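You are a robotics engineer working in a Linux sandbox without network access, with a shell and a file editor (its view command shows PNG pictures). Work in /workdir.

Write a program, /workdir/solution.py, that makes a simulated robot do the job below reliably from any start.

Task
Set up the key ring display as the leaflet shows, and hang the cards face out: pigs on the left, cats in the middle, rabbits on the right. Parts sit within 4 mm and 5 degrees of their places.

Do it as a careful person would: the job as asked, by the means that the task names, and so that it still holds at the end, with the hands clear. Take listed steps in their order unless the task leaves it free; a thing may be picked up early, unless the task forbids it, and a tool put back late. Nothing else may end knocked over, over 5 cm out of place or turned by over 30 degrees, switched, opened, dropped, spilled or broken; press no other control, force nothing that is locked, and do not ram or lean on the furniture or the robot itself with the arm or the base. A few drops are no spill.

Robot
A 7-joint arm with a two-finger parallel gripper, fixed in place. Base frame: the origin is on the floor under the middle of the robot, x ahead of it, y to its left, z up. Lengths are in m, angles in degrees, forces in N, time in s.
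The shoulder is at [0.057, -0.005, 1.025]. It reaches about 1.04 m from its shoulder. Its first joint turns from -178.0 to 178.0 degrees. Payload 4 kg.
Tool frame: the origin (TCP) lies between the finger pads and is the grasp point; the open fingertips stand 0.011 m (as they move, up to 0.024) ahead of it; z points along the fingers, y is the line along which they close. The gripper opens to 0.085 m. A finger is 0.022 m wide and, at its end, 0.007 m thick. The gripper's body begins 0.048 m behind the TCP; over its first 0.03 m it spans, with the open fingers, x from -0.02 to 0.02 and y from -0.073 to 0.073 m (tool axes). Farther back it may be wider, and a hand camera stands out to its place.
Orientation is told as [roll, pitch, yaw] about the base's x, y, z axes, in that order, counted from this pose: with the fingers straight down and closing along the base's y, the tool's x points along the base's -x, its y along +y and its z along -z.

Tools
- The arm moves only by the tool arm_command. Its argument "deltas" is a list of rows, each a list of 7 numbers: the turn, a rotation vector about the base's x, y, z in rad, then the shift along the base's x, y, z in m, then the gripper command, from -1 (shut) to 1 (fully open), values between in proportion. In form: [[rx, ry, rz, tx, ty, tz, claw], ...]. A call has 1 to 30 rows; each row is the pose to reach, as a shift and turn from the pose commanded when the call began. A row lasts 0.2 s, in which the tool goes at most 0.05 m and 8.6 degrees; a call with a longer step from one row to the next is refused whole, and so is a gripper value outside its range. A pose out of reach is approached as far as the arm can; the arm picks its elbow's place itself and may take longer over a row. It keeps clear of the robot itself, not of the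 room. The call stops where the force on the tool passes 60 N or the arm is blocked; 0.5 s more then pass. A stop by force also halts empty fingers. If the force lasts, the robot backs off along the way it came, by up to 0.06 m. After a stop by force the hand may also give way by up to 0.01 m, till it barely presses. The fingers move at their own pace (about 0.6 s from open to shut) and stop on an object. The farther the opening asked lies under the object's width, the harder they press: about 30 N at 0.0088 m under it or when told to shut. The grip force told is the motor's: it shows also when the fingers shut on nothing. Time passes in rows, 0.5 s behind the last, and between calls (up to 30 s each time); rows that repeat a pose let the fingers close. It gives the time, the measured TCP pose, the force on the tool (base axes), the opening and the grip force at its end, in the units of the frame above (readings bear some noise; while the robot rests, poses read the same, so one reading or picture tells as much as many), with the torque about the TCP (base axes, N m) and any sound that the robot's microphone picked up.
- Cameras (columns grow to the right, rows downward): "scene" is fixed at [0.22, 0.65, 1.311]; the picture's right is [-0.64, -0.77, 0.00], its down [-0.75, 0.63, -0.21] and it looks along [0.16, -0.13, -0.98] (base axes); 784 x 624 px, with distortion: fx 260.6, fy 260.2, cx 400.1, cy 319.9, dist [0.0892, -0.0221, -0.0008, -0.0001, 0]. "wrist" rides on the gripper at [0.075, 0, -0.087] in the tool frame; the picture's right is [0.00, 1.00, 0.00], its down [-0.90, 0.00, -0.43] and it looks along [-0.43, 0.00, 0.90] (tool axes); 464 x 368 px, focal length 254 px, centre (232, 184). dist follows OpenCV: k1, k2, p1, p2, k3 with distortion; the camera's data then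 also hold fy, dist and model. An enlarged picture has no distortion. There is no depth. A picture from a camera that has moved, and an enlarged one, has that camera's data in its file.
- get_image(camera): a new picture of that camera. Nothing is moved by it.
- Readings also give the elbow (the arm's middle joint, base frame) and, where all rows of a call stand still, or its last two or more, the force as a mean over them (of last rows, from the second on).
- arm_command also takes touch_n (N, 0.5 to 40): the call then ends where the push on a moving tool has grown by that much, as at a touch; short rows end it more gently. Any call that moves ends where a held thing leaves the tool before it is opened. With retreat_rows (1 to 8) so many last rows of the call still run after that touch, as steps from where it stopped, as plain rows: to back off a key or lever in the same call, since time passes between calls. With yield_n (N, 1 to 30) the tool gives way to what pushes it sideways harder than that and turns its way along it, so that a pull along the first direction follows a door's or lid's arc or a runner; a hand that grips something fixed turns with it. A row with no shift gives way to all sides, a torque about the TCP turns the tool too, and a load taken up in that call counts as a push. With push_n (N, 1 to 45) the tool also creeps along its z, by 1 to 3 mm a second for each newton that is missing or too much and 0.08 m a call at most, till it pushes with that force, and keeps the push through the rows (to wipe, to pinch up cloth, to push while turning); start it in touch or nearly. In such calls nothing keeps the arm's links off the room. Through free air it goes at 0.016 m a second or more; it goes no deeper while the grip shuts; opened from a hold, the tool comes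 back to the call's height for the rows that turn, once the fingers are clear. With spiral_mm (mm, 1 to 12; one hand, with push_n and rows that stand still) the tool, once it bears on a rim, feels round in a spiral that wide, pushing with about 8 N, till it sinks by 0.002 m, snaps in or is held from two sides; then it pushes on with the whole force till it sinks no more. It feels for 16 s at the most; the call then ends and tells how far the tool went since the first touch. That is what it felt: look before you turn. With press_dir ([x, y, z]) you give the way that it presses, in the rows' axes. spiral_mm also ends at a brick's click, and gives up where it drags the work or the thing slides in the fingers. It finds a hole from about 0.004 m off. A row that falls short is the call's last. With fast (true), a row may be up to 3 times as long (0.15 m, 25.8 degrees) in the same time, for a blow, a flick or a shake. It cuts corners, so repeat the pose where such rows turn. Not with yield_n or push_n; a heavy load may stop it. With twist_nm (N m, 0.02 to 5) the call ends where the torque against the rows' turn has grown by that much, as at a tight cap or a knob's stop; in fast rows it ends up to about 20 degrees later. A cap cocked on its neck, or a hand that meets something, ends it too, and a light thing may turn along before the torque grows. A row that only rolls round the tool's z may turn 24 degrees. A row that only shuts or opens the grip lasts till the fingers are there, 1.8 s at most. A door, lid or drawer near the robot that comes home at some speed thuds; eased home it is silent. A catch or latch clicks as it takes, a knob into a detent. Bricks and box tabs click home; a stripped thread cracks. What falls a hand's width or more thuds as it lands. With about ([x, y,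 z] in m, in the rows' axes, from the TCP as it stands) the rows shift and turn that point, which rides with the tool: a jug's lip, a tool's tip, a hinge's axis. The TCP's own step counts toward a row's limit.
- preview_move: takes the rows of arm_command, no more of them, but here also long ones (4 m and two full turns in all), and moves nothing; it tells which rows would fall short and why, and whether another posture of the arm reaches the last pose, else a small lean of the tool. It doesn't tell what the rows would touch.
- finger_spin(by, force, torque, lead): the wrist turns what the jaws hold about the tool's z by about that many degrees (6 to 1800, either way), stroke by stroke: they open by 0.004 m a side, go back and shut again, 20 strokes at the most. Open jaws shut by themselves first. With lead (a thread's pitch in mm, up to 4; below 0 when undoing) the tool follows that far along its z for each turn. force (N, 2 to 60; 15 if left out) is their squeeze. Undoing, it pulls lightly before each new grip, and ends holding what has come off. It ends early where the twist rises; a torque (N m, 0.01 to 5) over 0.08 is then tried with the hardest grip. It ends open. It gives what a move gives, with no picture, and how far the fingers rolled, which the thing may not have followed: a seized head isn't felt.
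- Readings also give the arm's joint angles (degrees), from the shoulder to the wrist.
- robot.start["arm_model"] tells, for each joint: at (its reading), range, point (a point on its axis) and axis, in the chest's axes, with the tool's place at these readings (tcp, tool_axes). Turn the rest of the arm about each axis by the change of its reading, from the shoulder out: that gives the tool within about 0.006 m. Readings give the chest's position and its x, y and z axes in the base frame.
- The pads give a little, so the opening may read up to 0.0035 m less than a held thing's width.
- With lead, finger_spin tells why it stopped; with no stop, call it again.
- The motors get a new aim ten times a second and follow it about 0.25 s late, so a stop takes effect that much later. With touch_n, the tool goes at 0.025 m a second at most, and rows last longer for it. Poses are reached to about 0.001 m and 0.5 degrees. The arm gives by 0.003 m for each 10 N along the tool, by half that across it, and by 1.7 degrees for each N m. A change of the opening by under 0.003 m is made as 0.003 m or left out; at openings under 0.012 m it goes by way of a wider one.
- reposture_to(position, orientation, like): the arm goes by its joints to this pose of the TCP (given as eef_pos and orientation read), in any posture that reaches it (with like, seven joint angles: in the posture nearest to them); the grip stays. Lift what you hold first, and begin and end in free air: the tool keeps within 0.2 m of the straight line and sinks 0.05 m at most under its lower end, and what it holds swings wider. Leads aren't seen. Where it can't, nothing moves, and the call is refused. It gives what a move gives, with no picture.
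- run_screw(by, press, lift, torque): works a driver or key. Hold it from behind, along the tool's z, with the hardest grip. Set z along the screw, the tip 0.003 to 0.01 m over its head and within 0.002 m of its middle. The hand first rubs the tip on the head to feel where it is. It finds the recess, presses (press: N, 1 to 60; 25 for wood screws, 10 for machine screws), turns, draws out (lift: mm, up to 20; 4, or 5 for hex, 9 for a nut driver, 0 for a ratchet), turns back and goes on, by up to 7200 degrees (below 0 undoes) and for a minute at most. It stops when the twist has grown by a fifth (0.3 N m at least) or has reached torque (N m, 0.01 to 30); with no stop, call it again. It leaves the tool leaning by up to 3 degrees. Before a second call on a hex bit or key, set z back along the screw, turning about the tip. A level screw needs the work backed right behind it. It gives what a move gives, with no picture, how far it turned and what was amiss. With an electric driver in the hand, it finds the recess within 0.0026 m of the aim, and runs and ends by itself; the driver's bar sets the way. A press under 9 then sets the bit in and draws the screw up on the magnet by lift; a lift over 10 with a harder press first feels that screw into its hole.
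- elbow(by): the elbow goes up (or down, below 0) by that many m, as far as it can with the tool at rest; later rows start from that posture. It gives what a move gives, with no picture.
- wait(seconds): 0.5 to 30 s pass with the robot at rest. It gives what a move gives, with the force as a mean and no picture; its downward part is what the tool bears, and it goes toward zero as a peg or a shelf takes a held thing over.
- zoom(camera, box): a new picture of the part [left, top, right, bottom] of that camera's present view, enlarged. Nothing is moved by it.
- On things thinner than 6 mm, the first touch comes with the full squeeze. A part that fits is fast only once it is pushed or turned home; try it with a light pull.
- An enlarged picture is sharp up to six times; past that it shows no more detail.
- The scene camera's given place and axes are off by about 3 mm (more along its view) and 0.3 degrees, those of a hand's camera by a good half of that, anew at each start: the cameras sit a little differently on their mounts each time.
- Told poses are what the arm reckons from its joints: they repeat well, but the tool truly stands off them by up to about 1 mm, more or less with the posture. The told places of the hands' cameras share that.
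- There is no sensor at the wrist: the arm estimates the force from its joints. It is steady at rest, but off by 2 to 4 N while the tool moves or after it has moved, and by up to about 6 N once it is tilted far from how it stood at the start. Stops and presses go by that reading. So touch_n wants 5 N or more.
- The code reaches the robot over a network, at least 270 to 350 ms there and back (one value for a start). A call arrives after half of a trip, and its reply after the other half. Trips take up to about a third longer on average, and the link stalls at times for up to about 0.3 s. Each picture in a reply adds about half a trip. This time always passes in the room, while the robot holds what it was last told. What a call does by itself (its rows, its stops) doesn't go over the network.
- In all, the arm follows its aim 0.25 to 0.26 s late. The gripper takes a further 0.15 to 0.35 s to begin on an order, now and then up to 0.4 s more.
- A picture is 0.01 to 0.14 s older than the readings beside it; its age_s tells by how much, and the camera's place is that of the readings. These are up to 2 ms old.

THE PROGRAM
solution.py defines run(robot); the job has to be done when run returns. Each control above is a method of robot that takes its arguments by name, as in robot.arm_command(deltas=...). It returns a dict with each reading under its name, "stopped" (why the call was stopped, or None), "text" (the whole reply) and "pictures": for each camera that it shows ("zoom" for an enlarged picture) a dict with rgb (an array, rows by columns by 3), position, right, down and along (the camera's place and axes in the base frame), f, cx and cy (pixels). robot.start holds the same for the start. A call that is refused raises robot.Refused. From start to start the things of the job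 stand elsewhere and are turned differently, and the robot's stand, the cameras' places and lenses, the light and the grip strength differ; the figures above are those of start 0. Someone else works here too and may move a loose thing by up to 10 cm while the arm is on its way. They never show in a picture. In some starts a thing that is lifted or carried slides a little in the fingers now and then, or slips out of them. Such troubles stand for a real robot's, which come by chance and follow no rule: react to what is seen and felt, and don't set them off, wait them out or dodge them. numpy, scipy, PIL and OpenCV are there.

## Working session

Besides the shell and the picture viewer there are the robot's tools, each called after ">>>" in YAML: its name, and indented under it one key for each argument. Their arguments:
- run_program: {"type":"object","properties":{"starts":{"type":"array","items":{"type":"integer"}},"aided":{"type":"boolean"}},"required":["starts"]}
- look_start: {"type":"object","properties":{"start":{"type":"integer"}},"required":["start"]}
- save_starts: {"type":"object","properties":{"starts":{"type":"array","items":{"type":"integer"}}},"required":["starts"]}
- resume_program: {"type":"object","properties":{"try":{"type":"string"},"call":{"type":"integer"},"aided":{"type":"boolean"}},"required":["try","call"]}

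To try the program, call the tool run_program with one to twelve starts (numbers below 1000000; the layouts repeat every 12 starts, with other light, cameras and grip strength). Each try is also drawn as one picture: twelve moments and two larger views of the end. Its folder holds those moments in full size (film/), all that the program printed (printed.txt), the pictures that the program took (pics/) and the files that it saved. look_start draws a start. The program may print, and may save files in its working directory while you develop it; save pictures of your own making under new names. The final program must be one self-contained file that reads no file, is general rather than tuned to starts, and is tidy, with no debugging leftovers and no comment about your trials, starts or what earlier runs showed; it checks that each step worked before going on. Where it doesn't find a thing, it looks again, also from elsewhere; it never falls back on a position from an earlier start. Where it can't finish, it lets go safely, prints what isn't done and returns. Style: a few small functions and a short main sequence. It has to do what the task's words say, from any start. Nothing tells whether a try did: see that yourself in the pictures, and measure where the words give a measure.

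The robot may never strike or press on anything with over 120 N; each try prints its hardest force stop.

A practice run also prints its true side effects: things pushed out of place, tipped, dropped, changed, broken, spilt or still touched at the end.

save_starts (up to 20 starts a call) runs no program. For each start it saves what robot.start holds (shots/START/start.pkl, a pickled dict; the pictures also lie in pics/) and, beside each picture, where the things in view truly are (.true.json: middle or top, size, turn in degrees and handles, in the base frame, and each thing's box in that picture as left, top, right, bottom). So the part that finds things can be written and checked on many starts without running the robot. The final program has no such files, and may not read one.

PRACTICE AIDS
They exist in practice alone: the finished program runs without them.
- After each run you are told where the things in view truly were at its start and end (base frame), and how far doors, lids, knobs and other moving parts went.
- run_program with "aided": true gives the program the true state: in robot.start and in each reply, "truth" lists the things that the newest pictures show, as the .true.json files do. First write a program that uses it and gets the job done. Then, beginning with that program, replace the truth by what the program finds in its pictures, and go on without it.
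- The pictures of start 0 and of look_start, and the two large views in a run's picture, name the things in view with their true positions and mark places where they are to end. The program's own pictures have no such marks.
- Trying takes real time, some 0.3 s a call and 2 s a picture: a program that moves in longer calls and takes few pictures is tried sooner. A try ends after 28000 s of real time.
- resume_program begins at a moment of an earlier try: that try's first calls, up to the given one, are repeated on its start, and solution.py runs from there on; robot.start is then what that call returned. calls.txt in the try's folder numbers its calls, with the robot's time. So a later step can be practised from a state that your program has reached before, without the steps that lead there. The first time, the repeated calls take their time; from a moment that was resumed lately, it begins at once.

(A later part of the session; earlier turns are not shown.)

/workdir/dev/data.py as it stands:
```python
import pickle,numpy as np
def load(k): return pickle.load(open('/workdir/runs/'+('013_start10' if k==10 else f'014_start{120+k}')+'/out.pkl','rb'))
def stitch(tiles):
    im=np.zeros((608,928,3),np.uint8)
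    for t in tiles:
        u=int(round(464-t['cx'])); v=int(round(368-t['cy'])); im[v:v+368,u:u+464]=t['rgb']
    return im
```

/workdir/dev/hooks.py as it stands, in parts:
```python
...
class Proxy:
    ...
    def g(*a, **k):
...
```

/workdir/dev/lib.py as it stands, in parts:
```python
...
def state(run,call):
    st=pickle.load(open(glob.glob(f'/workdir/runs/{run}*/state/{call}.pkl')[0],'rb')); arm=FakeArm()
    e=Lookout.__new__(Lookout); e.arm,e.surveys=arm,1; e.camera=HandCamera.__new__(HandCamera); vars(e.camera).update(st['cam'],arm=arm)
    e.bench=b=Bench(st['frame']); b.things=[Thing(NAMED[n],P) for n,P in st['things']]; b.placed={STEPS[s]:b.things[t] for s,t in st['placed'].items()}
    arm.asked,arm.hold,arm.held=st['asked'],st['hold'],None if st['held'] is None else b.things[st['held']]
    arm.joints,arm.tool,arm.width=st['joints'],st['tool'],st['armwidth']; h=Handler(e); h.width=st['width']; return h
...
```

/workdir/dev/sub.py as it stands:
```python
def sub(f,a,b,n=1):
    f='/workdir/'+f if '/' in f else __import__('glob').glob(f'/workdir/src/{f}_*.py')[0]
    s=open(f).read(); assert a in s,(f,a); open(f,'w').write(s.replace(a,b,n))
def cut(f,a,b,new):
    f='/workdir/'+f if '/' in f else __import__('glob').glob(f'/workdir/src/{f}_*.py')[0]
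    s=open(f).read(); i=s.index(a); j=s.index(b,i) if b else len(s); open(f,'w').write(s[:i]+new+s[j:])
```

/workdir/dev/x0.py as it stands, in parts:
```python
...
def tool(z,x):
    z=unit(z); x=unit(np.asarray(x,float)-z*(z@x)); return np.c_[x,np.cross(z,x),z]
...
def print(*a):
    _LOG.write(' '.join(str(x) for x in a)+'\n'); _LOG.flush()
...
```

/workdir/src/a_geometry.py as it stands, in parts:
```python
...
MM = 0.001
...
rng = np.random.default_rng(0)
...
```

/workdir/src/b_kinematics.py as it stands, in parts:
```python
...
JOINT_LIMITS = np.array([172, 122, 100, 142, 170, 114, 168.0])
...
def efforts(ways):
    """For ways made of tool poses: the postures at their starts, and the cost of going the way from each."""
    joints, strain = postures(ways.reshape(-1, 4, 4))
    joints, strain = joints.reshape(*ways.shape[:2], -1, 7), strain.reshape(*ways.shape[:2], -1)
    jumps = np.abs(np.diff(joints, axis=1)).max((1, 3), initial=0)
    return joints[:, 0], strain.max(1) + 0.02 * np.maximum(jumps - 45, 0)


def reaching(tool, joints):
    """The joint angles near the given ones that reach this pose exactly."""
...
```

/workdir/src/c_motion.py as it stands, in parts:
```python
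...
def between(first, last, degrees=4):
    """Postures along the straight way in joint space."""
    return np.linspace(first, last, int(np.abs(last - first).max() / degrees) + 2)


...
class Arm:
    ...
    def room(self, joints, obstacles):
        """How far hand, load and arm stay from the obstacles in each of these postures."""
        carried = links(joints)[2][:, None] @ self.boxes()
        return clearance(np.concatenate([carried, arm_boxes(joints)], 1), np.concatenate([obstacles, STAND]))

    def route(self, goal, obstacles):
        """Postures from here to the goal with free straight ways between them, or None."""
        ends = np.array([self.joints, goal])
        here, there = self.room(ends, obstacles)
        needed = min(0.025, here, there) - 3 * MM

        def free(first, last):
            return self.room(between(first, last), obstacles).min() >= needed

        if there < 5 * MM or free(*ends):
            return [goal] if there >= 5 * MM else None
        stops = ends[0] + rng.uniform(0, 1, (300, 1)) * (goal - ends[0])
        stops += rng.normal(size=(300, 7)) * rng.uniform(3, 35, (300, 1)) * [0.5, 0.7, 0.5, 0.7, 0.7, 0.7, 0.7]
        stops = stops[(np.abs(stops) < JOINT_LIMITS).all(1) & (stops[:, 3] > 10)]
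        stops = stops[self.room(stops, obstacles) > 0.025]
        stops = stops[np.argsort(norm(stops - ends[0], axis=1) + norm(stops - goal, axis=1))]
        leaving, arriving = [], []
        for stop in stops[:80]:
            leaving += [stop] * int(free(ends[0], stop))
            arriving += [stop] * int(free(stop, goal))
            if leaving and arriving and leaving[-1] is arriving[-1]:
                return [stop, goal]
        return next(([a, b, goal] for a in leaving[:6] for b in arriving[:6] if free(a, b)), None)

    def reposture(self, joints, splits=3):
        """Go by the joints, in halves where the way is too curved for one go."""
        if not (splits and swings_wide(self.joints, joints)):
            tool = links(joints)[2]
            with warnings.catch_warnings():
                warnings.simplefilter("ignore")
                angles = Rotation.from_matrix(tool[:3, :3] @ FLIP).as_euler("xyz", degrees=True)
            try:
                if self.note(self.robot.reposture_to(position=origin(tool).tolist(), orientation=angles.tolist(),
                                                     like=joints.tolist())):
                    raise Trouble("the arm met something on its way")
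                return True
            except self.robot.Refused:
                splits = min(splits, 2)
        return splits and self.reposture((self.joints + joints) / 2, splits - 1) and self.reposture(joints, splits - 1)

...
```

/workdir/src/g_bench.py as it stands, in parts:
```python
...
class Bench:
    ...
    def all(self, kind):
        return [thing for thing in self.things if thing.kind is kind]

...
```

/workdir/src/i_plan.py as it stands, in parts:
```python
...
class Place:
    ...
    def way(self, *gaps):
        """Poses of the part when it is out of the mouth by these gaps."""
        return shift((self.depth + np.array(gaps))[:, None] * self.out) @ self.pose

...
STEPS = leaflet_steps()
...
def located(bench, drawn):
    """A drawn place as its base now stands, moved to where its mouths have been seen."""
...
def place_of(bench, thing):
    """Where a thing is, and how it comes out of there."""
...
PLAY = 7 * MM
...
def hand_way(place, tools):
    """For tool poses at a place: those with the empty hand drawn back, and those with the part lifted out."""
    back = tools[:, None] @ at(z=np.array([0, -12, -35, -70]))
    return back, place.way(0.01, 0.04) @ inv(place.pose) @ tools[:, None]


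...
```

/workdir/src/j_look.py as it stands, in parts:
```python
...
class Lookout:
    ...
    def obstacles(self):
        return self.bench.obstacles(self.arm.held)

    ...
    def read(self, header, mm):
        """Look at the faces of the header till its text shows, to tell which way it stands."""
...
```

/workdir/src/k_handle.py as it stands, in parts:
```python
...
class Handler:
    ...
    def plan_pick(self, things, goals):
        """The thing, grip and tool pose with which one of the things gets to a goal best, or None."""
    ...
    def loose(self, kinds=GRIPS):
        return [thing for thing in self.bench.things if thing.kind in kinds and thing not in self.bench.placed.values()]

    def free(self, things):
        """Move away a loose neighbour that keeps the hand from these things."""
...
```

```bash
cd /workdir; cat dev/lib.py; cat dev/hooks.py; cat dev/build.py; cat dev/sub.py; tail -30 runs/029_start5/log.txt
```

```text
import sys,glob,json,pickle,time
sys.path.insert(0,'/workdir/dev')
for f in sorted(glob.glob('/workdir/src/*.py')): exec(compile(open(f).read(),f,'exec'))
np.set_printoptions(linewidth=200,suppress=True,precision=2)
def fileview(f,white=np.float32([-0.02,-0.01,4.9]),corr=EYE):
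    j=json.load(open(f[:-4]+'.json')); return picview(dict(j,rgb=cv2.imread(f)[...,::-1]),white,corr)
def picview(j,white=np.float32([-0.02,-0.01,4.9]),corr=EYE):
    C=facing(j['along'],j['right'],j['position'])@corr
    v=View(j['rgb'],C,j['f'],np.array([j['cx'],j['cy']])-0.5,white); v.raw=j['rgb']; return v
def draw(v,items,k=1,screens=NO_BOXES):
    im=cv2.resize(np.ascontiguousarray(np.uint8(getattr(v,'raw',v.rgb))[...,::-1]),None,fx=k,fy=k,interpolation=cv2.INTER_CUBIC)
    for s,T in items:
        m=apply(T,s.edges[:,0]); e=s.edges[:,1]@T[:3,:3].T; e=unit(e)*np.minimum(norm(e,axis=1),0.008)[:,None]
        ok=showing(s,apply(inv(T),v.eye[None]))[0]&~hidden(v.eye,m,np.concatenate([screens,T@s.screens]))
        for a,b in zip((v.pixels(m-e/4)[ok]+0.5)*k-0.5,(v.pixels(m+e/4)[ok]+0.5)*k-0.5):
            if abs(a).max()<5000: cv2.line(im,tuple(np.int32(a*16)),tuple(np.int32(b*16)),(255,0,0) if 'blue' not in s.name else (0,0,255),1,cv2.LINE_AA,4)
    return im
def rect(v,T,xr,yr,n=460):
    """plane z=0 of T, mm ranges, with ticks"""
    s=max(xr[1]-xr[0],yr[1]-yr[0])/n
    x,y=np.meshgrid(xr[0]+s*np.arange(n),yr[1]-s*np.arange(n))
    p=v.pixels(apply(T,np.stack([x,y,0*x],-1).reshape(-1,3)*MM)).reshape(n,n,2)
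    im=cv2.remap(np.ascontiguousarray(v.raw[...,::-1]),np.float32(p),None,cv2.INTER_CUBIC)
    g=[t for t in (2,5,10,20,50) if t/s>=36][0]
    for t in np.arange(-400,400,g):
        u=int(round((t-xr[0])/s)); w=int(round((yr[1]-t)/s))
        if 0<=u<n: im[::3,u]=(255,0,0); cv2.putText(im,str(t),(u+1,10),0,0.35,(255,255,0),1)
        if 0<=w<n: im[w,::3]=(255,0,0); cv2.putText(im,str(t),(1,w-1),0,0.35,(255,255,0),1)
    return im
def mont(I,cols,out='/workdir/tmp/a.png'):
    h=max(i.shape[0] for i in I); w=max(i.shape[1] for i in I)
    I=[cv2.copyMakeBorder(i,0,h-i.shape[0]+2,0,w-i.shape[1]+2,0) for i in I]
    while len(I)%cols: I.append(np.zeros_like(I[0]))
    cv2.imwrite(out,np.vstack([np.hstack(I[i:i+cols]) for i in range(0,len(I),cols)]))
from data import load,stitch
def toolof(r): return pose(Rotation.from_euler("xyz", r["orientation"], degrees=True).as_matrix()@FLIP,r['eef_pos'])
def pads_(width,a=1.5,b=6.6,c=3.3):
    s=Shape('pads',1.5); w=width/2/MM; tip=fingertip(width)/MM-c
    for g in (-1,1):
        s.line([(11,g*(w+a),tip-32),(11,g*(w+a),tip-2)],X).line([(11,g*w,tip),(11,g*(w+b-0.5),tip)],X,weight=3).line([(11,g*(w+b),tip-2),(11,g*(w+b),tip-32)],X)
        s.face(np.array([11,g*(w+4),tip-16])*MM,Y*2*MM,Z*15*MM,'grey')
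    return s
def calib(o,**k):
    tl=[t for ts,r in o['survey'] for t in ts[::2]]; white=np.float32(np.median(np.concatenate([tones(t['rgb'])[::4,::4].reshape(-1,3) for t in tl]),0)+WHITE_FROM_BENCH)
    ts,r=o['fing'][0]; T=toolof(r); V=[picview(t,white) for t in ts]; s=pads_(r['width'],**k); sp=leeway(0.01,0.01,3,3)
    P=climb(s,np.array([T]*3),V,sp); P=P[0][P[1].argmax()]; P=refine(s,P,T,V,sp)
    return white,shift(-origin(inv(T)@P)@LENS[:3,:3])
LOGS=[]
LENS = facing([-0.43, 0, 0.903], Y, [0.075, 0, -0.087])
def FITLOG(kind,start,best,views,shares,ok,axes): LOGS.append((kind.shape.name,shares,ok))
NAMED={q.shape.name:q for q in [LEAFLET,PLINTH,HEADER,*CARDS,FINIAL,PANEL,POST,PEG,*PACKING]}
def benchof(k):
    th,F=pickle.load(open(f'/workdir/tmp/bench{k}.pkl','rb')); B=Bench(F); B.things=[Thing(NAMED[n],P) for n,P in th]; return B
def LOG(*a): LOGS.append(a)
def stitched(tiles,white,corr):
    im=np.float32(tiles[0]['rgb']); W=np.zeros((608,928,3),np.float32); N=np.zeros((608,928,1),np.float32)
    ramp=np.minimum(np.minimum(np.arange(368)+1,368-np.arange(368)),120)[:,None,None]
    for t in tiles:
        u=int(round(464-t['cx'])); v=int(round(368-t['cy'])); W[v:v+368,u:u+464]+=t['rgb']*ramp; N[v:v+368,u:u+464]+=ramp
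    return picview(dict(tiles[0],rgb=W/N),white,corr)
def survey_views(o):
    white,corr=calib(o); V=[]
    for tiles,r in o['survey']:
        v=stitched(tiles,white,corr); v.screen(toolof(r)@hand_boxes(0.085)[:7]); V.append(v)
    return V
def plan_view(B,extra=[]):
    im=np.full((230,400,3),255,np.uint8)
    def px(p): q=apply(inv(B.frame),p)[:,:2]/MM; return np.int32(np.stack([q[:,0]*0.38+200,140-q[:,1]*0.38],1))
    col={'pink':(180,120,255),'yellow':(0,200,255),'blue':(255,120,0),'green':(0,160,0),'white':(0,0,0),'red wood':(40,70,160)}
    for b,c in [(B.frame@BOARD,(200,200,200))]+[(b,col.get(t.kind.colour,(120,170,190))) for t in B.things for b in t.boxes]+extra:
        cv2.polylines(im,[cv2.convexHull(px(apply(b,CORNERS)))],True,c,1)
    P=B.one(PLINTH).pose; cv2.line(im,*px(apply(P,np.array([[-.08,-.052,0],[.08,-.052,0]]))).tolist(),(0,0,255),2)
    return im
class FakeArm(Arm):
    def __init__(self): pass
def state(run,call):
    st=pickle.load(open(glob.glob(f'/workdir/runs/{run}*/state/{call}.pkl')[0],'rb')); arm=FakeArm()
    e=Lookout.__new__(Lookout); e.arm,e.surveys=arm,1; e.camera=HandCamera.__new__(HandCamera); vars(e.camera).update(st['cam'],arm=arm)
    e.bench=b=Bench(st['frame']); b.things=[Thing(NAMED[n],P) for n,P in st['things']]; b.placed={STEPS[s]:b.things[t] for s,t in st['placed'].items()}
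    arm.asked,arm.hold,arm.held=st['asked'],st['hold'],None if st['held'] is None else b.things[st['held']]
    arm.joints,arm.tool,arm.width=st['joints'],st['tool'],st['armwidth']; h=Handler(e); h.width=st['width']; return h
def fitdata(run,n):
    name,start,best,axes,vs=pickle.load(open(glob.glob(f'/workdir/runs/{run}*/fits/{n}.pkl')[0],'rb')); V=[]
    for png,C,f,c,w,scr in vs:
        v=View(cv2.imdecode(png,1),C,f,c,w); v.raw=cv2.imdecode(png,1); v.screen(scr); v.scr=scr; V.append(v)
    return NAMED[name],start,best,axes,V
def bf(B,T): L=inv(B.frame)@T; return '%s x%s z%s'%((origin(L)/MM).round(1),L[:3,0],L[:3,2])
def same_cam(v,ref,xr,yr):
    """v resampled into ref's intrinsics (same camera pose assumed), cropped"""
    x,y=np.meshgrid(np.arange(*xr),np.arange(*yr)); p=(np.stack([x,y],-1)-ref.centre)/ref.f*v.f+v.centre
    return cv2.remap(np.ascontiguousarray(v.raw[...,::-1]),np.float32(p),None,cv2.INTER_CUBIC)
def toolat(run,call):
    import re
    for l in open(glob.glob(f'/workdir/runs/{run}*/moves.txt')[0]):
        if l.split()[0]==str(call):
            a=[np.array(x.split(),float) for x in re.findall(r'\[([^\]]*)\]',l.split(' q ')[0])]
            return toolof(dict(eef_pos=a[-2]*MM,orientation=a[-1]))

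# ======== dev hooks
import re, os, pickle, time, traceback, sys
np.set_printoptions(linewidth=250, suppress=True, precision=2)
NAMED = {q.shape.name: q for q in KINDS}
class DEV: calls = 0; t0 = time.time(); depth = 0; nfit = 0; hands = None; log = None; troubles = 0; t = 0
class Halt(BaseException): pass
def LOG(*a): print('%d %.0fs ' % (DEV.calls, time.time() - DEV.t0) + re.sub(r'\.(?=[ \]])', '', re.sub(r'(?<=[ \[]) +| +(?=\])', '', ' '.join(map(str, a)))).replace('-0 ', '0 ').replace('-0]', '0]'), file=DEV.log, flush=True)
def bf(T):
    L = inv(DEV.hands.bench.frame) @ T if DEV.hands else T
    return '%s x%s z%s' % ((origin(L) / MM).round().astype(int), L[:3, 0].round(1), L[:3, 2].round(1))
def overlay(v, s, T):
    im = np.ascontiguousarray(np.uint8(np.clip(v.rgb, 0, 255))[..., ::-1])
    m = apply(T, s.edges[:, 0]); e = s.edges[:, 1] @ T[:3, :3].T; e = unit(e) * np.minimum(norm(e, axis=1), 0.006)[:, None]
    ok = showing(s, apply(inv(T), v.eye[None]))[0] & v.sees(s, T, s.edges[:, 0])
    for a, b in zip(v.pixels(m - e / 4)[ok], v.pixels(m + e / 4)[ok]):
        if abs(a).max() < 5000: cv2.line(im, tuple(np.int32(a * 16)), tuple(np.int32(b * 16)), (255, 0, 0) if 'blue' not in s.name else (0, 0, 255), 1, cv2.LINE_AA, 4)
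    return im
WORDS = {'pink card': 'pig', 'yellow card': 'cat', 'blue card': 'rabbit', 'peg': 'wooden peg', 'panel': 'peg panel', 'post': 'post', 'plinth': 'plinth', 'header': 'header', 'finial': 'finial'}
def err(kind, T, axes):
    c = [np.array(t['centre']) for t in getattr(DEV, 'truth', None) or [] if WORDS.get(kind.shape.name, '?') in t['name'] and 'centre' in t]
    mid = origin(T @ (at(z=-3.4) if kind is FINIAL else at(y=-6.3) if kind in CARDS else EYE))
    return 'ERR %s' % ((min((mid - q for q in c), key=norm) @ DEV.hands.bench.frame[:3, :3]) / MM).round(1) if c else ''
def FITLOG(kind, start, best, views, shares, ok, axes):
    if views and views[0].size[0] > 500: return
    DEV.nfit += 1; d = (step_between(start, best).reshape(2, 3) @ axes)
    LOG('fit#%d' % DEV.nfit, kind.shape.name, shares[:2], np.degrees(d[0]).round(1), (d[1] / MM).round(1), err(kind, best, axes))
    if views and views[0].size[0] < 500:
        cv2.imwrite('fits/%d.jpg' % DEV.nfit, np.hstack([overlay(v, kind.shape, best) for v in views]))
        pickle.dump((kind.shape.name, start, best, axes, [(cv2.imencode('.png', v.raw)[1], v.camera, v.f, v.centre, v.white, v.scr) for v in views]), open('fits/%d.pkl' % DEV.nfit, 'wb'))
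_vi, _vs = View.__init__, View.screen
def vi(self, rgb, camera, f, centre, white, hand=NO_BOXES): self.scr = NO_BOXES; self.hand = hand; _vi(self, rgb, camera, f, centre, white, hand); self.raw, self.white = np.uint8(rgb), white
def vs(self, boxes, afresh=True): self.scr = np.concatenate([self.hand, boxes]) if afresh else np.concatenate([self.scr, boxes]); _vs(self, boxes, afresh)
View.__init__, View.screen = vi, vs
class Proxy:
    def __init__(self, robot): self.r, self.start, self.Refused = robot, robot.start, robot.Refused
    def __getattr__(self, name):
        def call(**k):
            DEV.calls += 1
            try: r = getattr(self.r, name)(**k)
            except self.Refused as e: DEV.calls -= 1; LOG('REFUSED', name, str(e)[:150]); raise
            if r.get('stopped') or ('touch_n' in k and norm(r['force'])>4.5) or 'thud' in r['text']:
                LOG(name, len(k.get('deltas', [])), 'F', np.round(r['force'], 1), 'w%.1f' % (r['width'] / MM), 'STOP ' + str(r['stopped'])[8:44] if r.get('stopped') else '', 'THUD' * ('thud' in r['text']))
            if name != 'zoom':
                print(DEV.calls, name[:3], len(k.get('deltas', [])), 'dt%.1f' % (r['t'] - DEV.t), (np.array(k['deltas'][-1][3:6]) / MM).round(1) if 'deltas' in k else '', (np.array(r['eef_pos']) / MM).round(1), np.round(r['orientation'], 1), 'q', np.round(r['joint angles']).astype(int), 'F', np.round(r['force'], 1), 'w%.1f' % (r['width'] / MM), r['stopped'] or '', file=DEV.log2, flush=True)
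                if CFG.get('film', 0) and DEV.calls >= CFG['film']: self.r.get_image(camera='wrist')
            DEV.t = r.get('t', DEV.t); DEV.truth = r.get('truth')
            if DEV.calls >= CFG.get('until', 1e9): raise Halt('until')
            if time.time() - DEV.t0 > CFG.get('limit', 3000): raise Halt('time')
            return r
        return call
def save(tag):
    h = DEV.hands; b = h.bench; ix = b.things.index
    st = dict(things=[(t.kind.shape.name, t.pose) for t in b.things], placed={STEPS.index(s): ix(t) for s, t in b.placed.items() if t in b.things}, frame=b.frame,
              cam={k: v for k, v in vars(h.camera).items() if k != 'arm'}, held=ix(h.arm.held) if h.arm.held else None, hold=h.arm.hold, asked=h.arm.asked, width=h.width, tag=tag,
              joints=h.arm.joints, tool=h.arm.tool, armwidth=h.arm.width)
    pickle.dump(st, open('state/%d.pkl' % DEV.calls, 'wb'))
def restore(st, arm):
    e = Lookout.__new__(Lookout); e.arm, e.surveys = arm, 1; e.camera = HandCamera.__new__(HandCamera); vars(e.camera).update(st['cam'], arm=arm)
    e.bench = b = Bench(st['frame']); b.things = [Thing(NAMED[n], P) for n, P in st['things']]; b.placed = {STEPS[s]: b.things[t] for s, t in st['placed'].items()}
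    arm.gripped = arm.width; arm.asked, arm.hold, arm.held = st['asked'], st['hold'], None if st['held'] is None else b.things[st['held']]
    return e
def brief(a):
    if isinstance(a, Thing): return a.kind.shape.name + bf(a.pose)
    if isinstance(a, Place): return ('step%d ' % STEPS.index(a.drawn or a) if (a.drawn or a) in STEPS else 'slot ' if a.mouths else 'rest ') + a.kind.shape.name + (bf(a.pose) if a not in STEPS else '')
    if isinstance(a, Grip): return 'grip%.0f@%s z%s x%s' % (a.width / MM, (origin(a.pose @ shift(Z * fingertip(a.width))) / MM).round().astype(int), a.pose[:3, 2].round(1), a.pose[:3, 0].round(1))
    if isinstance(a, np.ndarray) and a.shape == (3,): return str((a / MM).round(1))
    return ''
def traced(owner, name, saves=False, result=False):
    f = getattr(owner, name) if owner else globals()[name]
    def g(*a, **k):
        if saves: save(name)
        if name == 'carry_out' and STEPS.index(a[1]) > CFG.get('last', 99): raise Halt('last step')
        if not result: LOG(name, *map(brief, a))
        DEV.depth += 1
        try: r = f(*a, **k)
        finally: DEV.depth -= 1
        if result: LOG(name, a[2] / MM if name == 'insert' else '', '->', r, 'left %.1f' % ((origin(DEV.hands.arm.held.pose) - origin(a[1].pose)) @ a[1].out / MM) if name == 'insert' else '', 'w%.1f g%.0f' % (DEV.hands.arm.width / MM, DEV.hands.arm.reply['gripper_force']) if name == 'grasp' else '')
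        return r
    setattr(owner, name, g) if owner else globals().update({name: g})
for n in ('carry_out', 'put', 'pick'): traced(Handler, n, True)
for n in ('park', 'free'): traced(Handler, n)
for n in ('grasp', 'insert'): traced(Handler, n, result=True)
for n in ('inspect',): traced(Lookout, n)
traced(None, 'set_plinth', True); traced(None, 'drag')
_lo, _hi, _li, _bo, _run = Lookout.look_over, Handler.__init__, Lookout.__init__, back_off, run
def lo(self):
    if CFG.pop('skip', 0): return
    LOG('look_over'); _lo(self); save('looked'); LOG('missing', [k.shape.name for k in self.bench.missing()], 'undone', [STEPS.index(s) for s in undone(self.bench)])
def hi(self, *a):
    _hi(self, *a); DEV.hands = self
    if 'state' in CFG: self.width = CFG['st']['width']
def li(self, arm):
    if 'state' in CFG: CFG['st'] = pickle.load(open(CFG['state'], 'rb')); vars(self).update(vars(restore(CFG['st'], arm)))
    else: _li(self, arm)
def back_off(*a):
    LOG('TROUBLE', repr(sys.exc_info()[1]), [f.name for f in traceback.extract_tb(sys.exc_info()[2]) if f.name != 'g'][1:]); DEV.troubles += 1; save('trouble')
    if DEV.troubles > CFG.get('troubles', 99): raise Halt('troubles')
    _bo(*a)
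Lookout.look_over, Handler.__init__, Lookout.__init__ = lo, hi, li
def run(robot):
    DEV.log, DEV.log2 = open('log.txt', 'w'), open('moves.txt', 'w'); os.makedirs('fits', exist_ok=True); os.makedirs('state', exist_ok=True); DEV.t0 = time.time(); DEV.calls = CFG.get('call', 0)
    try: _run(Proxy(robot))
    except Halt as e: print('halt', e)
    except Exception: LOG(traceback.format_exc()); print(traceback.format_exc()[-300:])
    LOG('END t', DEV.t); print('calls', DEV.calls, 'real', round(time.time() - DEV.t0), 'troubles', DEV.troubles)
"""python dev/build.py [final] [key=value ..]   from=RUNDIR:CALL resumes"""
import sys,glob,re
src=''.join(open(f).read() for f in sorted(glob.glob('/workdir/src/*.py')))
if 'final' in sys.argv: src=re.sub(r'\n *FITLOG\(.*','',src)
else:
    cfg={a.split('=')[0]:a.split('=')[1] for a in sys.argv[1:]}; cfg={k:int(v) if v.lstrip('-').isdigit() else v for k,v in cfg.items()}
    if 'from' in cfg:
        r,c=cfg.pop('from').split(':'); cfg.update(state=glob.glob(f'/workdir/runs/{r}*/state/{c}.pkl')[0],call=int(c)); cfg.setdefault('skip',1)
    src+='\nCFG = %r\n'%cfg+open('/workdir/dev/hooks.py').read()
    if 'exp' in cfg: src+=open(f'/workdir/dev/{cfg["exp"]}.py').read()
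compile(src,'solution.py','exec'); open('/workdir/solution.py','w').write(src)
def sub(f,a,b,n=1):
    f='/workdir/'+f if '/' in f else __import__('glob').glob(f'/workdir/src/{f}_*.py')[0]
    s=open(f).read(); assert a in s,(f,a); open(f,'w').write(s.replace(a,b,n))
def cut(f,a,b,new):
    f='/workdir/'+f if '/' in f else __import__('glob').glob(f'/workdir/src/{f}_*.py')[0]
    s=open(f).read(); i=s.index(a); j=s.index(b,i) if b else len(s); open(f,'w').write(s[:i]+new+s[j:])
439 178s fit#42 peg [0.64 0.73] [-1.4 1.1 0.4] [-4.9 -5.7 -0.1] ERR [-3 -8.7 -0.4]
439 178s fit#43 peg [0.61 0.83] [-1.5 -12.5 1.7] [-9.7 -8.5 3.2] ERR [-2.9 -11.9 1.2]
439 178s fit#44 peg [0.62 0.76] [56.6 -15.9 47.9] [-10.5 -3.2 -8.7] ERR [-3.6 -9.1 -9.7]
439 179s inspect peg[-67 77 102] x[-0.5 -0.2 -0.9] z[0 -1 0.2]
442 182s fit#45 peg [0.37 0.97] [0.8 -0.2 14.1] [-1.6 -8.4 0] ERR [1.9 -9.4 0.7]
442 182s fit#46 peg [0.51 0.99] [26.5 -5.4 -4.4] [-18.5 -6.4 -0.6] ERR [-11.1 -18.9 2.3]
442 183s fit#47 peg [0.49 1] [-8 6.2 2.5] [-4 -16.8 -1.1] ERR [-12.1 -18.4 -6.5]
442 183s inspect peg[-4 79 102] x[-0.5 -0.1 -0.9] z[0 -1 0.2]
445 186s fit#48 peg [0.86 0.69] [0.7 -1 -1] [-0.9 0.3 -0.1] ERR [-2.7 -1 -0.1]
445 191s inspect plinth[-5 87 13] x[1 0 0] z[0 0 1]
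448 197s fit#49 plinth [0.95 0.88] [-0.2 -0.1 -0.3] [1.8 -4.8 0.7] ERR [0.2 -1 -1.9]
448 199s inspect finial[-109 99 238] x[-1 0 0.1] z[0.1 0 1]
448 200s REFUSED reposture_to it found no way there; nothing moved
449 201s REFUSED reposture_to it found no way there; nothing moved
450 202s REFUSED reposture_to it found no way there; nothing moved
453 204s fit#50 finial [0.87 0.87] [0 0 1.7] [-5.1 5.6 0.5] 
453 205s inspect finial[120 94 239] x[-1 0 0] z[0 0 1]
456 209s fit#51 finial [0.84 0.89] [0 0 4] [-3.3 3.8 0] 
456 209s missing [] undone [2, 3, 4, 5, 6, 8, 9, 10, 11, 12, 13, 14, 15, 16, 17, 18, 19]
456 209s carry_out step2 post
456 209s pick post[115 94 115] x[-1 0 0] z[0 0 1] grip30@[8 0 -2] z[1 0 -0.3] x[0.3 0 1] 
459 212s fit#52 post [0.95 0.18] [-0.2 0 1] [-2 7 0] ERR [-0.8 -0.8 -2.8]
459 212s pick post[108 97 115] x[-1 0 0] z[0 0 1] grip30@[8 0 -2] z[1 0 -0.3] x[0.3 0 1] 
462 214s fit#53 post [0.96 0.15] [-0.2 0 0] [-0.4 0.4 0] ERR [-1.3 -0.8 -2.8]
464 215s fit#54 post [0.92 0.13] [-0.2 0 0.2] [-0.1 -0.2 0] ERR [-1.2 -1 -2.8]
467 219s grasp -> True w29.9 g26
469 224s fit#55 post [0.94 0.09] [0 -0.9 0] [0.1 -0.2 0.2] ERR [-1.2 -0.7 -2.7]
469 224s put step2 post[110 96 116] x[-1 0 0] z[0 0 1] 
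469 224s TROUBLE Trouble('the arm found no way') ['carry_out', 'bring', 'put', 'travel']
469 224s END t 899.7
```

```bash
cd /workdir; grep -n -B8 -A6 "^409 " runs/029_start5/log.txt | head -50; grep -h REFUSED runs/0*/log.txt | awk '{$1="";$2="";print}' | sort | uniq -c; cat src/a_geometry.py
```

```text
51-397 118s fit#34 panel [0.78 0.64] [-0.9 0.6 0.4] [-0.7 1 -0.5] ERR [-3 -0.5 -1.7]
52-397 118s fit#35 panel [0.78 0.66] [-0.3 0.8 0.6] [-4.3 -2.3 -2.7] ERR [-3 -0.3 -1.7]
53-400 120s fit#36 peg [0.88 0.9] [0 0 0] [0.3 -0.2 0.3] ERR [-2.9 0.2 -0.9]
54-404 125s fit#37 panel [0.73 0.44] [0.1 -0.1 -0.2] [0.2 0.3 0.1] ERR [-2.9 0.3 -1.4]
55-404 125s fit#38 panel [0.82 0.53] [0.5 -1 0.8] [4 2.4 3.8] ERR [-3.1 0.8 -0.7]
56-405 128s arm_command 9 F [-3.6 -3.2 2.5] w8.1 
57-406 129s fit#39 panel [0.84 0.66] [-0.1 0.1 0.2] [1.6 1.5 0.4] ERR [-3.6 0.4 -1]
58-406 129s insert 0.0 -> True left 0.1 
59:409 133s fit#40 peg [0.82 0.9] [1.6 -1.6 0.1] [-2.9 -2.3 -0.1] ERR [-3.5 -1.2 -0.4]
60:409 133s carry_out step11 pink card
61:409 136s pick pink card[475 76 6] x[-0.5 0.9 0] z[0.9 0.4 -0.2] grip46@[0 -5 10] z[0 -1 0.3] x[0 -0.3 -1] 
62-410 141s TROUBLE Trouble('the arm found no way') ['carry_out', 'bring', 'pick', 'travel']
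63-410 141s look_over
64-434 166s inspect header[-7 101 222] x[1 0 0] z[0 0 1]
65-436 169s fit#41 header [0.89 0.92] [0.2 -0.2 -0.3] [1.8 -2.5 1.7] 
66-436 173s inspect peg[57 77 102] x[0.3 -0.2 -1] z[0 -1 0.2]
67-439 178s fit#42 peg [0.64 0.73] [-1.4 1.1 0.4] [-4.9 -5.7 -0.1] ERR [-3 -8.7 -0.4]
     24   REFUSED reposture_to it found no way there; nothing moved
"""Sets up the key ring display from its kit and hangs the cards.

Every part is a small model (edges, colours, boxes, grips). Its pose is found by fitting that model to pictures;
a grip is chosen that suits both where the part lies and where it goes, with a rest in between where none does.
Poses are 4x4 matrices in the base frame. A box is the pose that maps the cube from -1 to 1 onto it.
"""
import itertools
import warnings
from dataclasses import dataclass, field

import cv2
import numpy as np
from numpy.linalg import inv, norm
from scipy.spatial.transform import Rotation

MM = 0.001
X, Y, Z = np.eye(3)
EYE = np.eye(4)
rng = np.random.default_rng(0)


class Trouble(Exception):
    """A step did not work; the bench has to be looked over again."""


# ---------------------------------------------------------------- geometry

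def unit(v):
    return v / np.maximum(norm(v, axis=-1, keepdims=True), 1e-12)


def pose(rotation=np.eye(3), origin=np.zeros(3)):
    rotation, origin = np.asarray(rotation), np.asarray(origin)
    T = np.zeros(np.broadcast_shapes(rotation.shape[:-2], origin.shape[:-1]) + (4, 4))
    T[..., :3, :3], T[..., :3, 3], T[..., 3, 3] = rotation, origin, 1
    return T


def shift(v):
    return pose(origin=v)


def at(x=0.0, y=0.0, z=0.0):
    """A shift given in mm."""
    return shift(np.stack(np.broadcast_arrays(x, y, z), -1) * MM)


def spin(vectors):
    vectors = np.asarray(vectors, float)
    return Rotation.from_rotvec(vectors.reshape(-1, 3)).as_matrix().reshape(vectors.shape[:-1] + (3, 3))


def turn(axis, degrees):
    return pose(spin(np.radians(degrees)[..., None] * axis))


def facing(z, x, origin=np.zeros(3)):
    """The pose with this z axis whose x axis is nearest to x."""
    z = unit(np.asarray(z, float))
    y = unit(np.cross(z, x))
    return pose(np.stack([np.cross(y, z), y, z], -1), origin)


def origin(T):
    return T[..., :3, 3]


def apply(T, points):
    return points @ np.swapaxes(T[..., :3, :3], -1, -2) + T[..., None, :3, 3]


def products(*families):
    """All products of one pose from each family."""
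    T = EYE[None]
    for family in families:
        T = (T[:, None] @ np.reshape(family, (1, -1, 4, 4))).reshape(-1, 4, 4)
    return T


def nudged(T, step, axes=np.eye(3)):
    """T turned about its own origin by step[:3] and shifted by step[3:], both along the given axes."""
    return pose(spin(step[..., :3] @ axes.T) @ T[..., :3, :3], origin(T) + step[..., 3:] @ axes.T)


def step_between(A, B):
    """The step that nudges A onto B."""
    turned = B[..., :3, :3] @ np.swapaxes(A[..., :3, :3], -1, -2)
    vectors = Rotation.from_matrix(turned.reshape(-1, 3, 3)).as_rotvec().reshape(turned.shape[:-1])
    return np.concatenate([vectors, np.broadcast_to(origin(B) - origin(A), vectors.shape)], -1)


def apart(A, B):
    """Distance (m) and angle (degrees) between poses."""
    step = step_between(A, B)
    return norm(step[..., 3:], axis=-1), np.degrees(norm(step[..., :3], axis=-1))


def straight(A, B, pace, degrees=5):
    """Poses on the straight way from A to B, at most pace and so many degrees apart."""
    distance, angle = apart(A, B)
    count = int(max(distance / pace, angle / degrees)) + 1
    return nudged(A, step_between(A, B) * np.arange(1, count + 1)[:, None] / count)


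def level(T):
    """T with its z axis set upright."""
    return facing(Z, T[:3, 0], origin(T))


def heading(v):
    return np.degrees(np.arctan2(v[..., 1], v[..., 0]))


def box(x, y, z):
    """A box from its ranges in mm; a single number is a size about the middle."""
    ranges = np.array([(-r / 2, r / 2) if np.isscalar(r) else sorted(r) for r in (x, y, z)]) * MM
    return pose(np.diag(np.diff(ranges)[:, 0] / 2), ranges.mean(1))


CORNERS = np.array(list(itertools.product((-1.0, 1.0), repeat=3)))


def gaps(A, B):
    """A lower bound of the distance between boxes A[i] and B[i], by separating axes; below 0 where they overlap."""
    a, b = np.swapaxes(A[:, :3, :3], 1, 2), np.swapaxes(B[:, :3, :3], 1, 2)
    crossed = np.cross(unit(a)[:, :, None], unit(b)[:, None]).reshape(-1, 9, 3) + 1e-5 * unit(a)[:, :1]
    axes = unit(np.concatenate([a, b, crossed], 1))
    spans = np.concatenate([A[:, :3, :3], B[:, :3, :3], (origin(A) - origin(B))[..., None]], 2)
    along = np.abs(axes @ spans)
    return (along[..., 6] - along[..., :6].sum(-1)).max(1)


def clearance(bodies, obstacles, most=0.03):
    """For each body (a row of boxes), its distance from the nearest obstacle, up to most."""
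    result = np.full(len(bodies), most)
    flat = bodies.reshape(-1, 4, 4)
    reach = np.abs(flat[:, :3, :3]).sum(2)
    for obstacle in obstacles:
        distance = np.abs(origin(flat) - origin(obstacle)) - reach - np.abs(obstacle[:3, :3]).sum(1)
        near = np.flatnonzero((distance < most).all(1))
        near = near[result[near // bodies.shape[1]] > -0.01]
        if len(near):
            found = gaps(flat[near], np.broadcast_to(obstacle, (len(near), 4, 4)))
            np.minimum.at(result, near // bodies.shape[1], found)
    return result


def entering(eye, ways, boxes):
    """After how many times its length each way from the eye first enters a box; inf where it misses all."""
    to_box = inv(boxes)
    start = np.float32(to_box[:, :3] @ np.append(eye, 1))[..., None]
    ways = np.float32(to_box[:, :3, :3]) @ np.float32(ways.T) + np.float32(1e-12)
    first, second = (-1 - start) / ways, (1 - start) / ways
    enter, leave = np.minimum(first, second).max(1), np.maximum(first, second).min(1)
    return np.where((enter > 0) & (enter < leave), enter, np.inf).min(0, initial=np.inf)


def hidden(eye, points, boxes):
    """Which points have a box between them and the eye."""
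    return entering(eye, points - eye, boxes) < 1 - 1.5 * MM / norm(points - eye, axis=1)
```

```bash
cd /workdir; export OMP_NUM_THREADS=1 OPENBLAS_NUM_THREADS=1; cat > tmp/e.py <<'E'
exec(open('/workdir/dev/sub.py').read())
cut('c','    def route(self, goal, obstacles):','    def reposture(self','''    def stops(self, goal, obstacles):
        """Free postures round the way to a goal, those with the least detour first."""
        stops = self.joints + np.clip(rng.uniform(-0.3, 1.3, (300, 1)), 0, 1) * (goal - self.joints)
        stops += rng.normal(size=(300, 7)) * rng.uniform(3, 35, (300, 1)) * [0.5, 0.7, 0.5, 0.7, 0.7, 0.7, 0.7]
        stops = stops[(np.abs(stops) < JOINT_LIMITS).all(1) & (stops[:, 3] > 10)]
        stops = stops[self.room(stops, obstacles) > 0.025]
        return stops[np.argsort(norm(stops - self.joints, axis=1) + norm(stops - goal, axis=1))]

    def route(self, goal, obstacles):
        """Postures from here to the goal with free straight ways between them, or None."""
        here, there = self.room(np.array([self.joints, goal]), obstacles)
        needed = min(0.025, here, there) - 3 * MM

        def joined(ways, stop):
            """The first of these ways, or one that ends near the stop, led on to the stop; None if none is free."""
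            near = sorted(ways[1:], key=lambda way: norm(way[-1] - stop) + 15 * len(way))
            return next((way + [stop] for way in ways[:1] + near[:2]
                         if self.room(between(way[-1], stop), obstacles).min() >= needed), None)

        leaving, arriving = [[self.joints]], [[goal]]
        if there < 5 * MM or joined(leaving, goal):
            return [goal] if there >= 5 * MM else None
        for _ in range(3):
            for stop in self.stops(goal, obstacles)[::2]:
                out, back = joined(leaving, stop), joined(arriving, stop)
                if out and back:
                    return out[1:] + back[-2::-1]
                leaving, arriving = leaving + [out] * bool(out), arriving + [back] * bool(back)

''')
E
python tmp/e.py; cat > tmp/t.py <<'E'
exec(open('/workdir/dev/lib.py').read())
h=state('029',409); arm=h.arm; b=h.bench
st=STEPS[11]; th,g,tool=h.plan_pick(h.loose([st.kind]),[located(b,st)])
(back,),(lifted,)=hand_way(place_of(b,th),tool[None]); arm.width=g.width+PLAY
(joints,),(cost,)=efforts(np.array([[back[-1],tool,lifted[-1]]]))
ob=b.obstacles()
print(arm.room(arm.joints[None],ob))
for k in np.argsort(cost)[:3]:
  for i in range(3):
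    t=time.time(); r=arm.route(reaching(back[-1],joints[k]),ob); print(time.time()-t, cost[k], None if r is None else np.array(r).round())
E
python tmp/t.py
```

```text
[0.03]
0.49941468238830566 0.14051739664371252 [[ 85.  43. -18. 106. -52.  -8.  86.]
 [ 83.  12.  -6.  89. -62. -16.  85.]
 [ 22.  48.  -0.  73.  -0.  58. 140.]]
0.4126005172729492 0.14051739664371252 [[ 93.  17.  -0. 118. -80. -39.  56.]
 [ 27.  33.  13.  78. -30.  41. 109.]
 [ 22.  48.  -0.  73.  -0.  58. 140.]]
0.3527336120605469 0.14051739664371252 [[ 90.  22.  -3. 120. -70. -34.  54.]
 [ 81.  26. -14. 107. -42. -14.  91.]
 [ 67.  25.   4.  84. -26. -14.  97.]
 [ 22.  48.  -0.  73.  -0.  58. 140.]]
0.4819817543029785 0.29730252664918383 [[ 91.  43. -14. 105. -73.  -7.  50.]
 [ 57.  20. -21.  92.  -7.  -4. 128.]
 [ 13.  50. -20.  72.  17.  60. 129.]]
0.44976282119750977 0.29730252664918383 [[ 58.  11. -23. 107. -27.  16. 118.]
 [ 49.  30. -16.  68. -25.   9. 112.]
 [ 13.  50. -20.  72.  17.  60. 129.]]
0.5833518505096436 0.29730252664918383 [[ 52.  18. -12. 106.   0.  54. 114.]
 [ 13.  50. -20.  72.  17.  60. 129.]]
0.1360609531402588 0.34328219176847935 [[ 83.  14.  -3. 109. -63.   2.  83.]
 [ 58.  19.   4. 105. -69. -12. 100.]
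 [ 32.  48.  20.  74. -17.  60. 152.]]
0.1993401050567627 0.34328219176847935 [[ 93.  19.   1. 107. -72. -25.  66.]
 [ 79.  27.   8.  94. -48.  -5.  79.]
 [ 32.  48.  20.  74. -17.  60. 152.]]
0.2449188232421875 0.34328219176847935 [[ 95.  27.   0. 128. -82. -43.  50.]
 [ 84.  10.   7. 118. -77. -28.  70.]
 [ 80.  18.   7. 108. -81. -11.  89.]
 [ 60.  24.  15.  92. -52.  17. 114.]
 [ 32.  48.  20.  74. -17.  60. 152.]]
```

```bash
cd /workdir
sed -n '400,412p' runs/029_start5/calls.txt | cut -c1-150; python dev/build.py from=029:409 troubles=0 last=13
```

```text
400 747.4 s zoom
401 748.7 s arm_command
402 750.3 s arm_command
403 752.9 s arm_command
404 753.2 s zoom
405 756.2 s arm_command
406 756.5 s zoom
407 758.8 s arm_command
408 761.5 s arm_command
409 761.8 s zoom
410 767.3 s arm_command
411 773.4 s reposture_to
412 778.0 s reposture_to
```

>>> resume_program:
  try: "029_start5"
  call: 408
  aided: true

```text
start 5: the program ran to its end; ended at 812 s after 28 calls; force stops 0; side effects: none; picture: runs/030_start5/film.png
truly, at the start (base frame, m): display plinth middle [0.286, 0.607, 0.764], turned -52.0 degrees; grooved post middle [-0.094, 0.618, 0.764], turned 43.0 degrees; grooved post middle [-0.048, 0.665, 0.764], turned 43.0 degrees; peg panel middle [0.081, 0.804, 0.797], turned -44.0 degrees; dark wooden peg middle [0.308, 0.316, 0.78], turned -44.0 degrees; pig key ring card middle [0.528, 0.421, 0.756], turned 28.0 degrees; dark wooden peg middle [0.348, 0.278, 0.78], turned -44.0 degrees; cat key ring card middle [0.549, 0.351, 0.761], turned -44.0 degrees; dark wooden peg middle [0.387, 0.24, 0.78], turned -44.0 degrees; rabbit key ring card middle [0.427, 0.428, 0.792], turned -44.0 degrees; peg panel middle [0.043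, 0.765, 0.797], turned -44.0 degrees; dark wooden peg middle [0.27, 0.277, 0.78], turned -44.0 degrees; pig key ring card middle [0.596, 0.229, 0.744], turned 73.0 degrees; dark wooden peg middle [0.31, 0.239, 0.78], turned -44.0 degrees; cat key ring card middle [0.378, 0.378, 0.792], turned -44.0 degrees; dark wooden peg middle [0.35, 0.201, 0.78], turned -44.0 degrees
truly, at the end (base frame, m): display plinth middle [0.263, 0.567, 0.764], turned -45.0 degrees; grooved post middle [0.35, 0.499, 0.866], turned 135.0 degrees; grooved post middle [0.194, 0.654, 0.866], turned -44.0 degrees; peg panel middle [0.271, 0.577, 0.905], turned -45.0 degrees; dark wooden peg middle [0.308, 0.316, 0.78], turned -44.0 degrees; pig key ring card middle [0.528, 0.421, 0.756], turned 28.0 degrees; dark wooden peg middle [0.301, 0.519, 0.851], turned -42.0 degrees; cat key ring card middle [0.549, 0.351, 0.761], turned -44.0 degrees; dark wooden peg middle [0.387, 0.24, 0.78], turned -44.0 degrees; rabbit key ring card middle [0.427, 0.428, 0.792], turned -44.0 degrees; peg panel middle [0.271, 0.577, 0.821], turned -45.0 degrees; dark wooden peg middle [0.271, 0.277, 0.78], turned -44.0 degrees; pig key ring card middle [0.061, 0.5, 0.753], turned 46.0 degrees; dark wooden peg middle [0.257, 0.563, 0.851], turned -44.0 degrees; cat key ring card middle [0.378, 0.378, 0.792], turned -44.0 degrees; dark wooden peg middle [0.213, 0.606, 0.85], turned -45.0 degrees
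Trouble: the pink card does not sit right
halt troubles
calls 434 real 30 troubles 1
```

```bash
cd /workdir; cat runs/030_start5/log.txt; cat runs/030_start5/moves.txt | cut -c1-150
```

```text
409 0s carry_out step11 pink card
409 3s pick pink card[475 76 6] x[-0.5 0.9 0] z[0.9 0.4 -0.2] grip46@[0 -5 10] z[0 -1 0.3] x[0 -0.3 -1] 
411 6s REFUSED reposture_to it found no way there; nothing moved
412 7s REFUSED reposture_to it found no way there; nothing moved
413 8s REFUSED reposture_to it found no way there; nothing moved
416 11s fit#1 pink card [0.91 1] [-0.5 1.4 0] [1.2 1.3 -2.9] ERR [-0.6 0 1.4]
418 12s fit#2 pink card [0.92 1] [-0.1 -0.4 0] [0.2 -0.2 -1] ERR [-0.3 0 0.3]
421 14s grasp -> True w46.1 g15
423 15s fit#3 pink card [0.9 1] [1.3 -1.8 -0.1] [0.3 -0.7 0.3] ERR [-0.2 0 -1]
423 17s put rest pink card[-100 -104 13] x[0 1 0] z[1 0 0] 
427 24s fit#4 pink card [0.93 1] [-0.1 -0.3 0] [-0.1 0.3 0.2] ERR [-0.9 -0.5 -0.3]
429 25s fit#5 pink card [0.96 1] [0.1 0 0] [-0.1 0 0.2] ERR [-0.8 -1.7 -0.5]
431 27s insert 0.0 -> True left 0.1 
434 30s fit#6 pink card [0.55 0.81] [-1.5 5.1 -2.2] [4.3 -4.2 0.2] ERR [4.1 -1.6 2.4]
434 30s fit#7 pink card [0.98 1] [15 7.2 0.7] [4.4 0.4 -3] ERR [-0.8 -0.8 0.2]
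434 30s TROUBLE Trouble('the pink card does not sit right') ['carry_out', 'bring', 'put']
434 30s END t 811.4
410 arm 4 dt766.6 [0. 0. 0.] [231.4 470.1 911.9] [  21.6   45.8 -116.4] q [ 94  28   1 126 -84 -41  54] F [-1.  -0.6 -0.1] w53.6 
411 rep 0 dt3.2  [-34.9 625.6 828.5] [ 16.3  34.1 -50. ] q [ 84  43 -18 106 -55  -9  88] F [ 0.8 -0.9  0.3] w53.6 
412 rep 0 dt2.1  [  62.6  720.3 1077.7] [ 40.8  51.2 -46.3] q [ 86  27 -10  97 -57 -11  84] F [0.5 0.1 0. ] w53.6 
413 rep 0 dt1.7  [ 109.4  722.1 1220. ] [ 57.1  59.7 -38.7] q [ 86  19  -5  93 -60 -12  84] F [-0.9  0.5  1.6] w53.6 
414 rep 0 dt3.3  [ 352.   652.9 1083.3] [ 48.6  12.5 -22.7] q [ 52  28 -13  84 -20  22 107] F [-0.7  0.8  0.2] w53.6 
415 rep 0 dt3.1  [602.5 224.  837.6] [  0.8  -0.8 -17.1] q [ 12  50 -20  73  17  60 129] F [ 0.3 -0.4  1.1] w53.6 
417 arm 2 dt1.9 [  3.    2.6 -44.6] [605.4 227.5 793.9] [ -0.4   0.5 -17.6] q [ 13  54 -19  71  18  58 128] F [ 0.4 -0.9  0.4] w53.6 
419 arm 1 dt1.6 [-0.  -1.1 -1.9] [605.3 226.4 791.5] [ -0.3   0.  -17.1] q [ 13  54 -19  72  18  57 128] F [ 0.7 -2.   0.6] w53.6 
420 arm 7 dt2.3 [  0.   -0.1 -27.5] [605.6 225.6 763.3] [ -0.3   0.  -17.1] q [ 13  57 -18  73  19  54 128] F [-0.6  0.2  0.4] w53.6 
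421 arm 4 dt2.0 [0. 0. 0.] [605.1 226.1 764. ] [  0.2   0.1 -17.1] q [ 13  56 -18  73  19  53 128] F [-0.2  0.2 -0.4] w46.1 
422 arm 6 dt2.0 [ 0.  0. 40.] [605.7 225.9 804. ] [  0.2   0.1 -17.1] q [ 12  53 -20  72  18  58 128] F [-0.1  1.1 -1.1] w46.1 
424 rep 0 dt5.5  [532.5 384.  939.3] [ 10.9  -7.6 -42.5] q [ 36  38 -12  75  17  58  86] F [ 1.  -2.8 -2.2] w46.1 
425 rep 0 dt2.4  [308.3 321.5 869.9] [ -2.7   1.7 -19.2] q [ 34  30 -24 105  14  51  95] F [ 1.3  1.  -1.7] w46.1 
426 rep 0 dt4.1  [ 62.7 496.7 816.7] [  1.4 -13.  -44.5] q [94 46 -2 84 12 60 33] F [ 1.2 -1.1  0.8] w46.1 
428 arm 2 dt1.9 [  0.1   0.  -30.5] [ 62.8 496.9 786.7] [  1.5 -13.  -44.5] q [94 48 -2 85 13 56 32] F [-1.8 -0.5  0.8] w46.1 
430 arm 1 dt1.6 [-0.1 -0.1 -5.3] [ 62.8 496.1 780.8] [  1.4 -13.  -44.5] q [94 49 -2 85 13 56 32] F [-0.2  0.8  1.2] w46.1 
431 arm 4 dt1.6 [-0.1  0.7 -3.7] [ 62.8 497.8 777.5] [  1.1 -12.6 -44.5] q [94 49 -2 85 13 55 32] F [-0.8 -1.3  2.2] w46.1 
432 arm 4 dt1.8 [0. 0. 0.] [ 62.7 497.8 777.5] [  1.1 -12.6 -44.5] q [94 49 -2 85 13 55 32] F [-1.1 -1.4  1.7] w53.1 
433 arm 9 dt2.7 [-11.8   9.7  68.3] [ 51.  507.2 846. ] [  1.2 -12.5 -44.5] q [94 44 -3 80 12 65 33] F [ 1.3 -1.2 -1.5] w53.1 
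```

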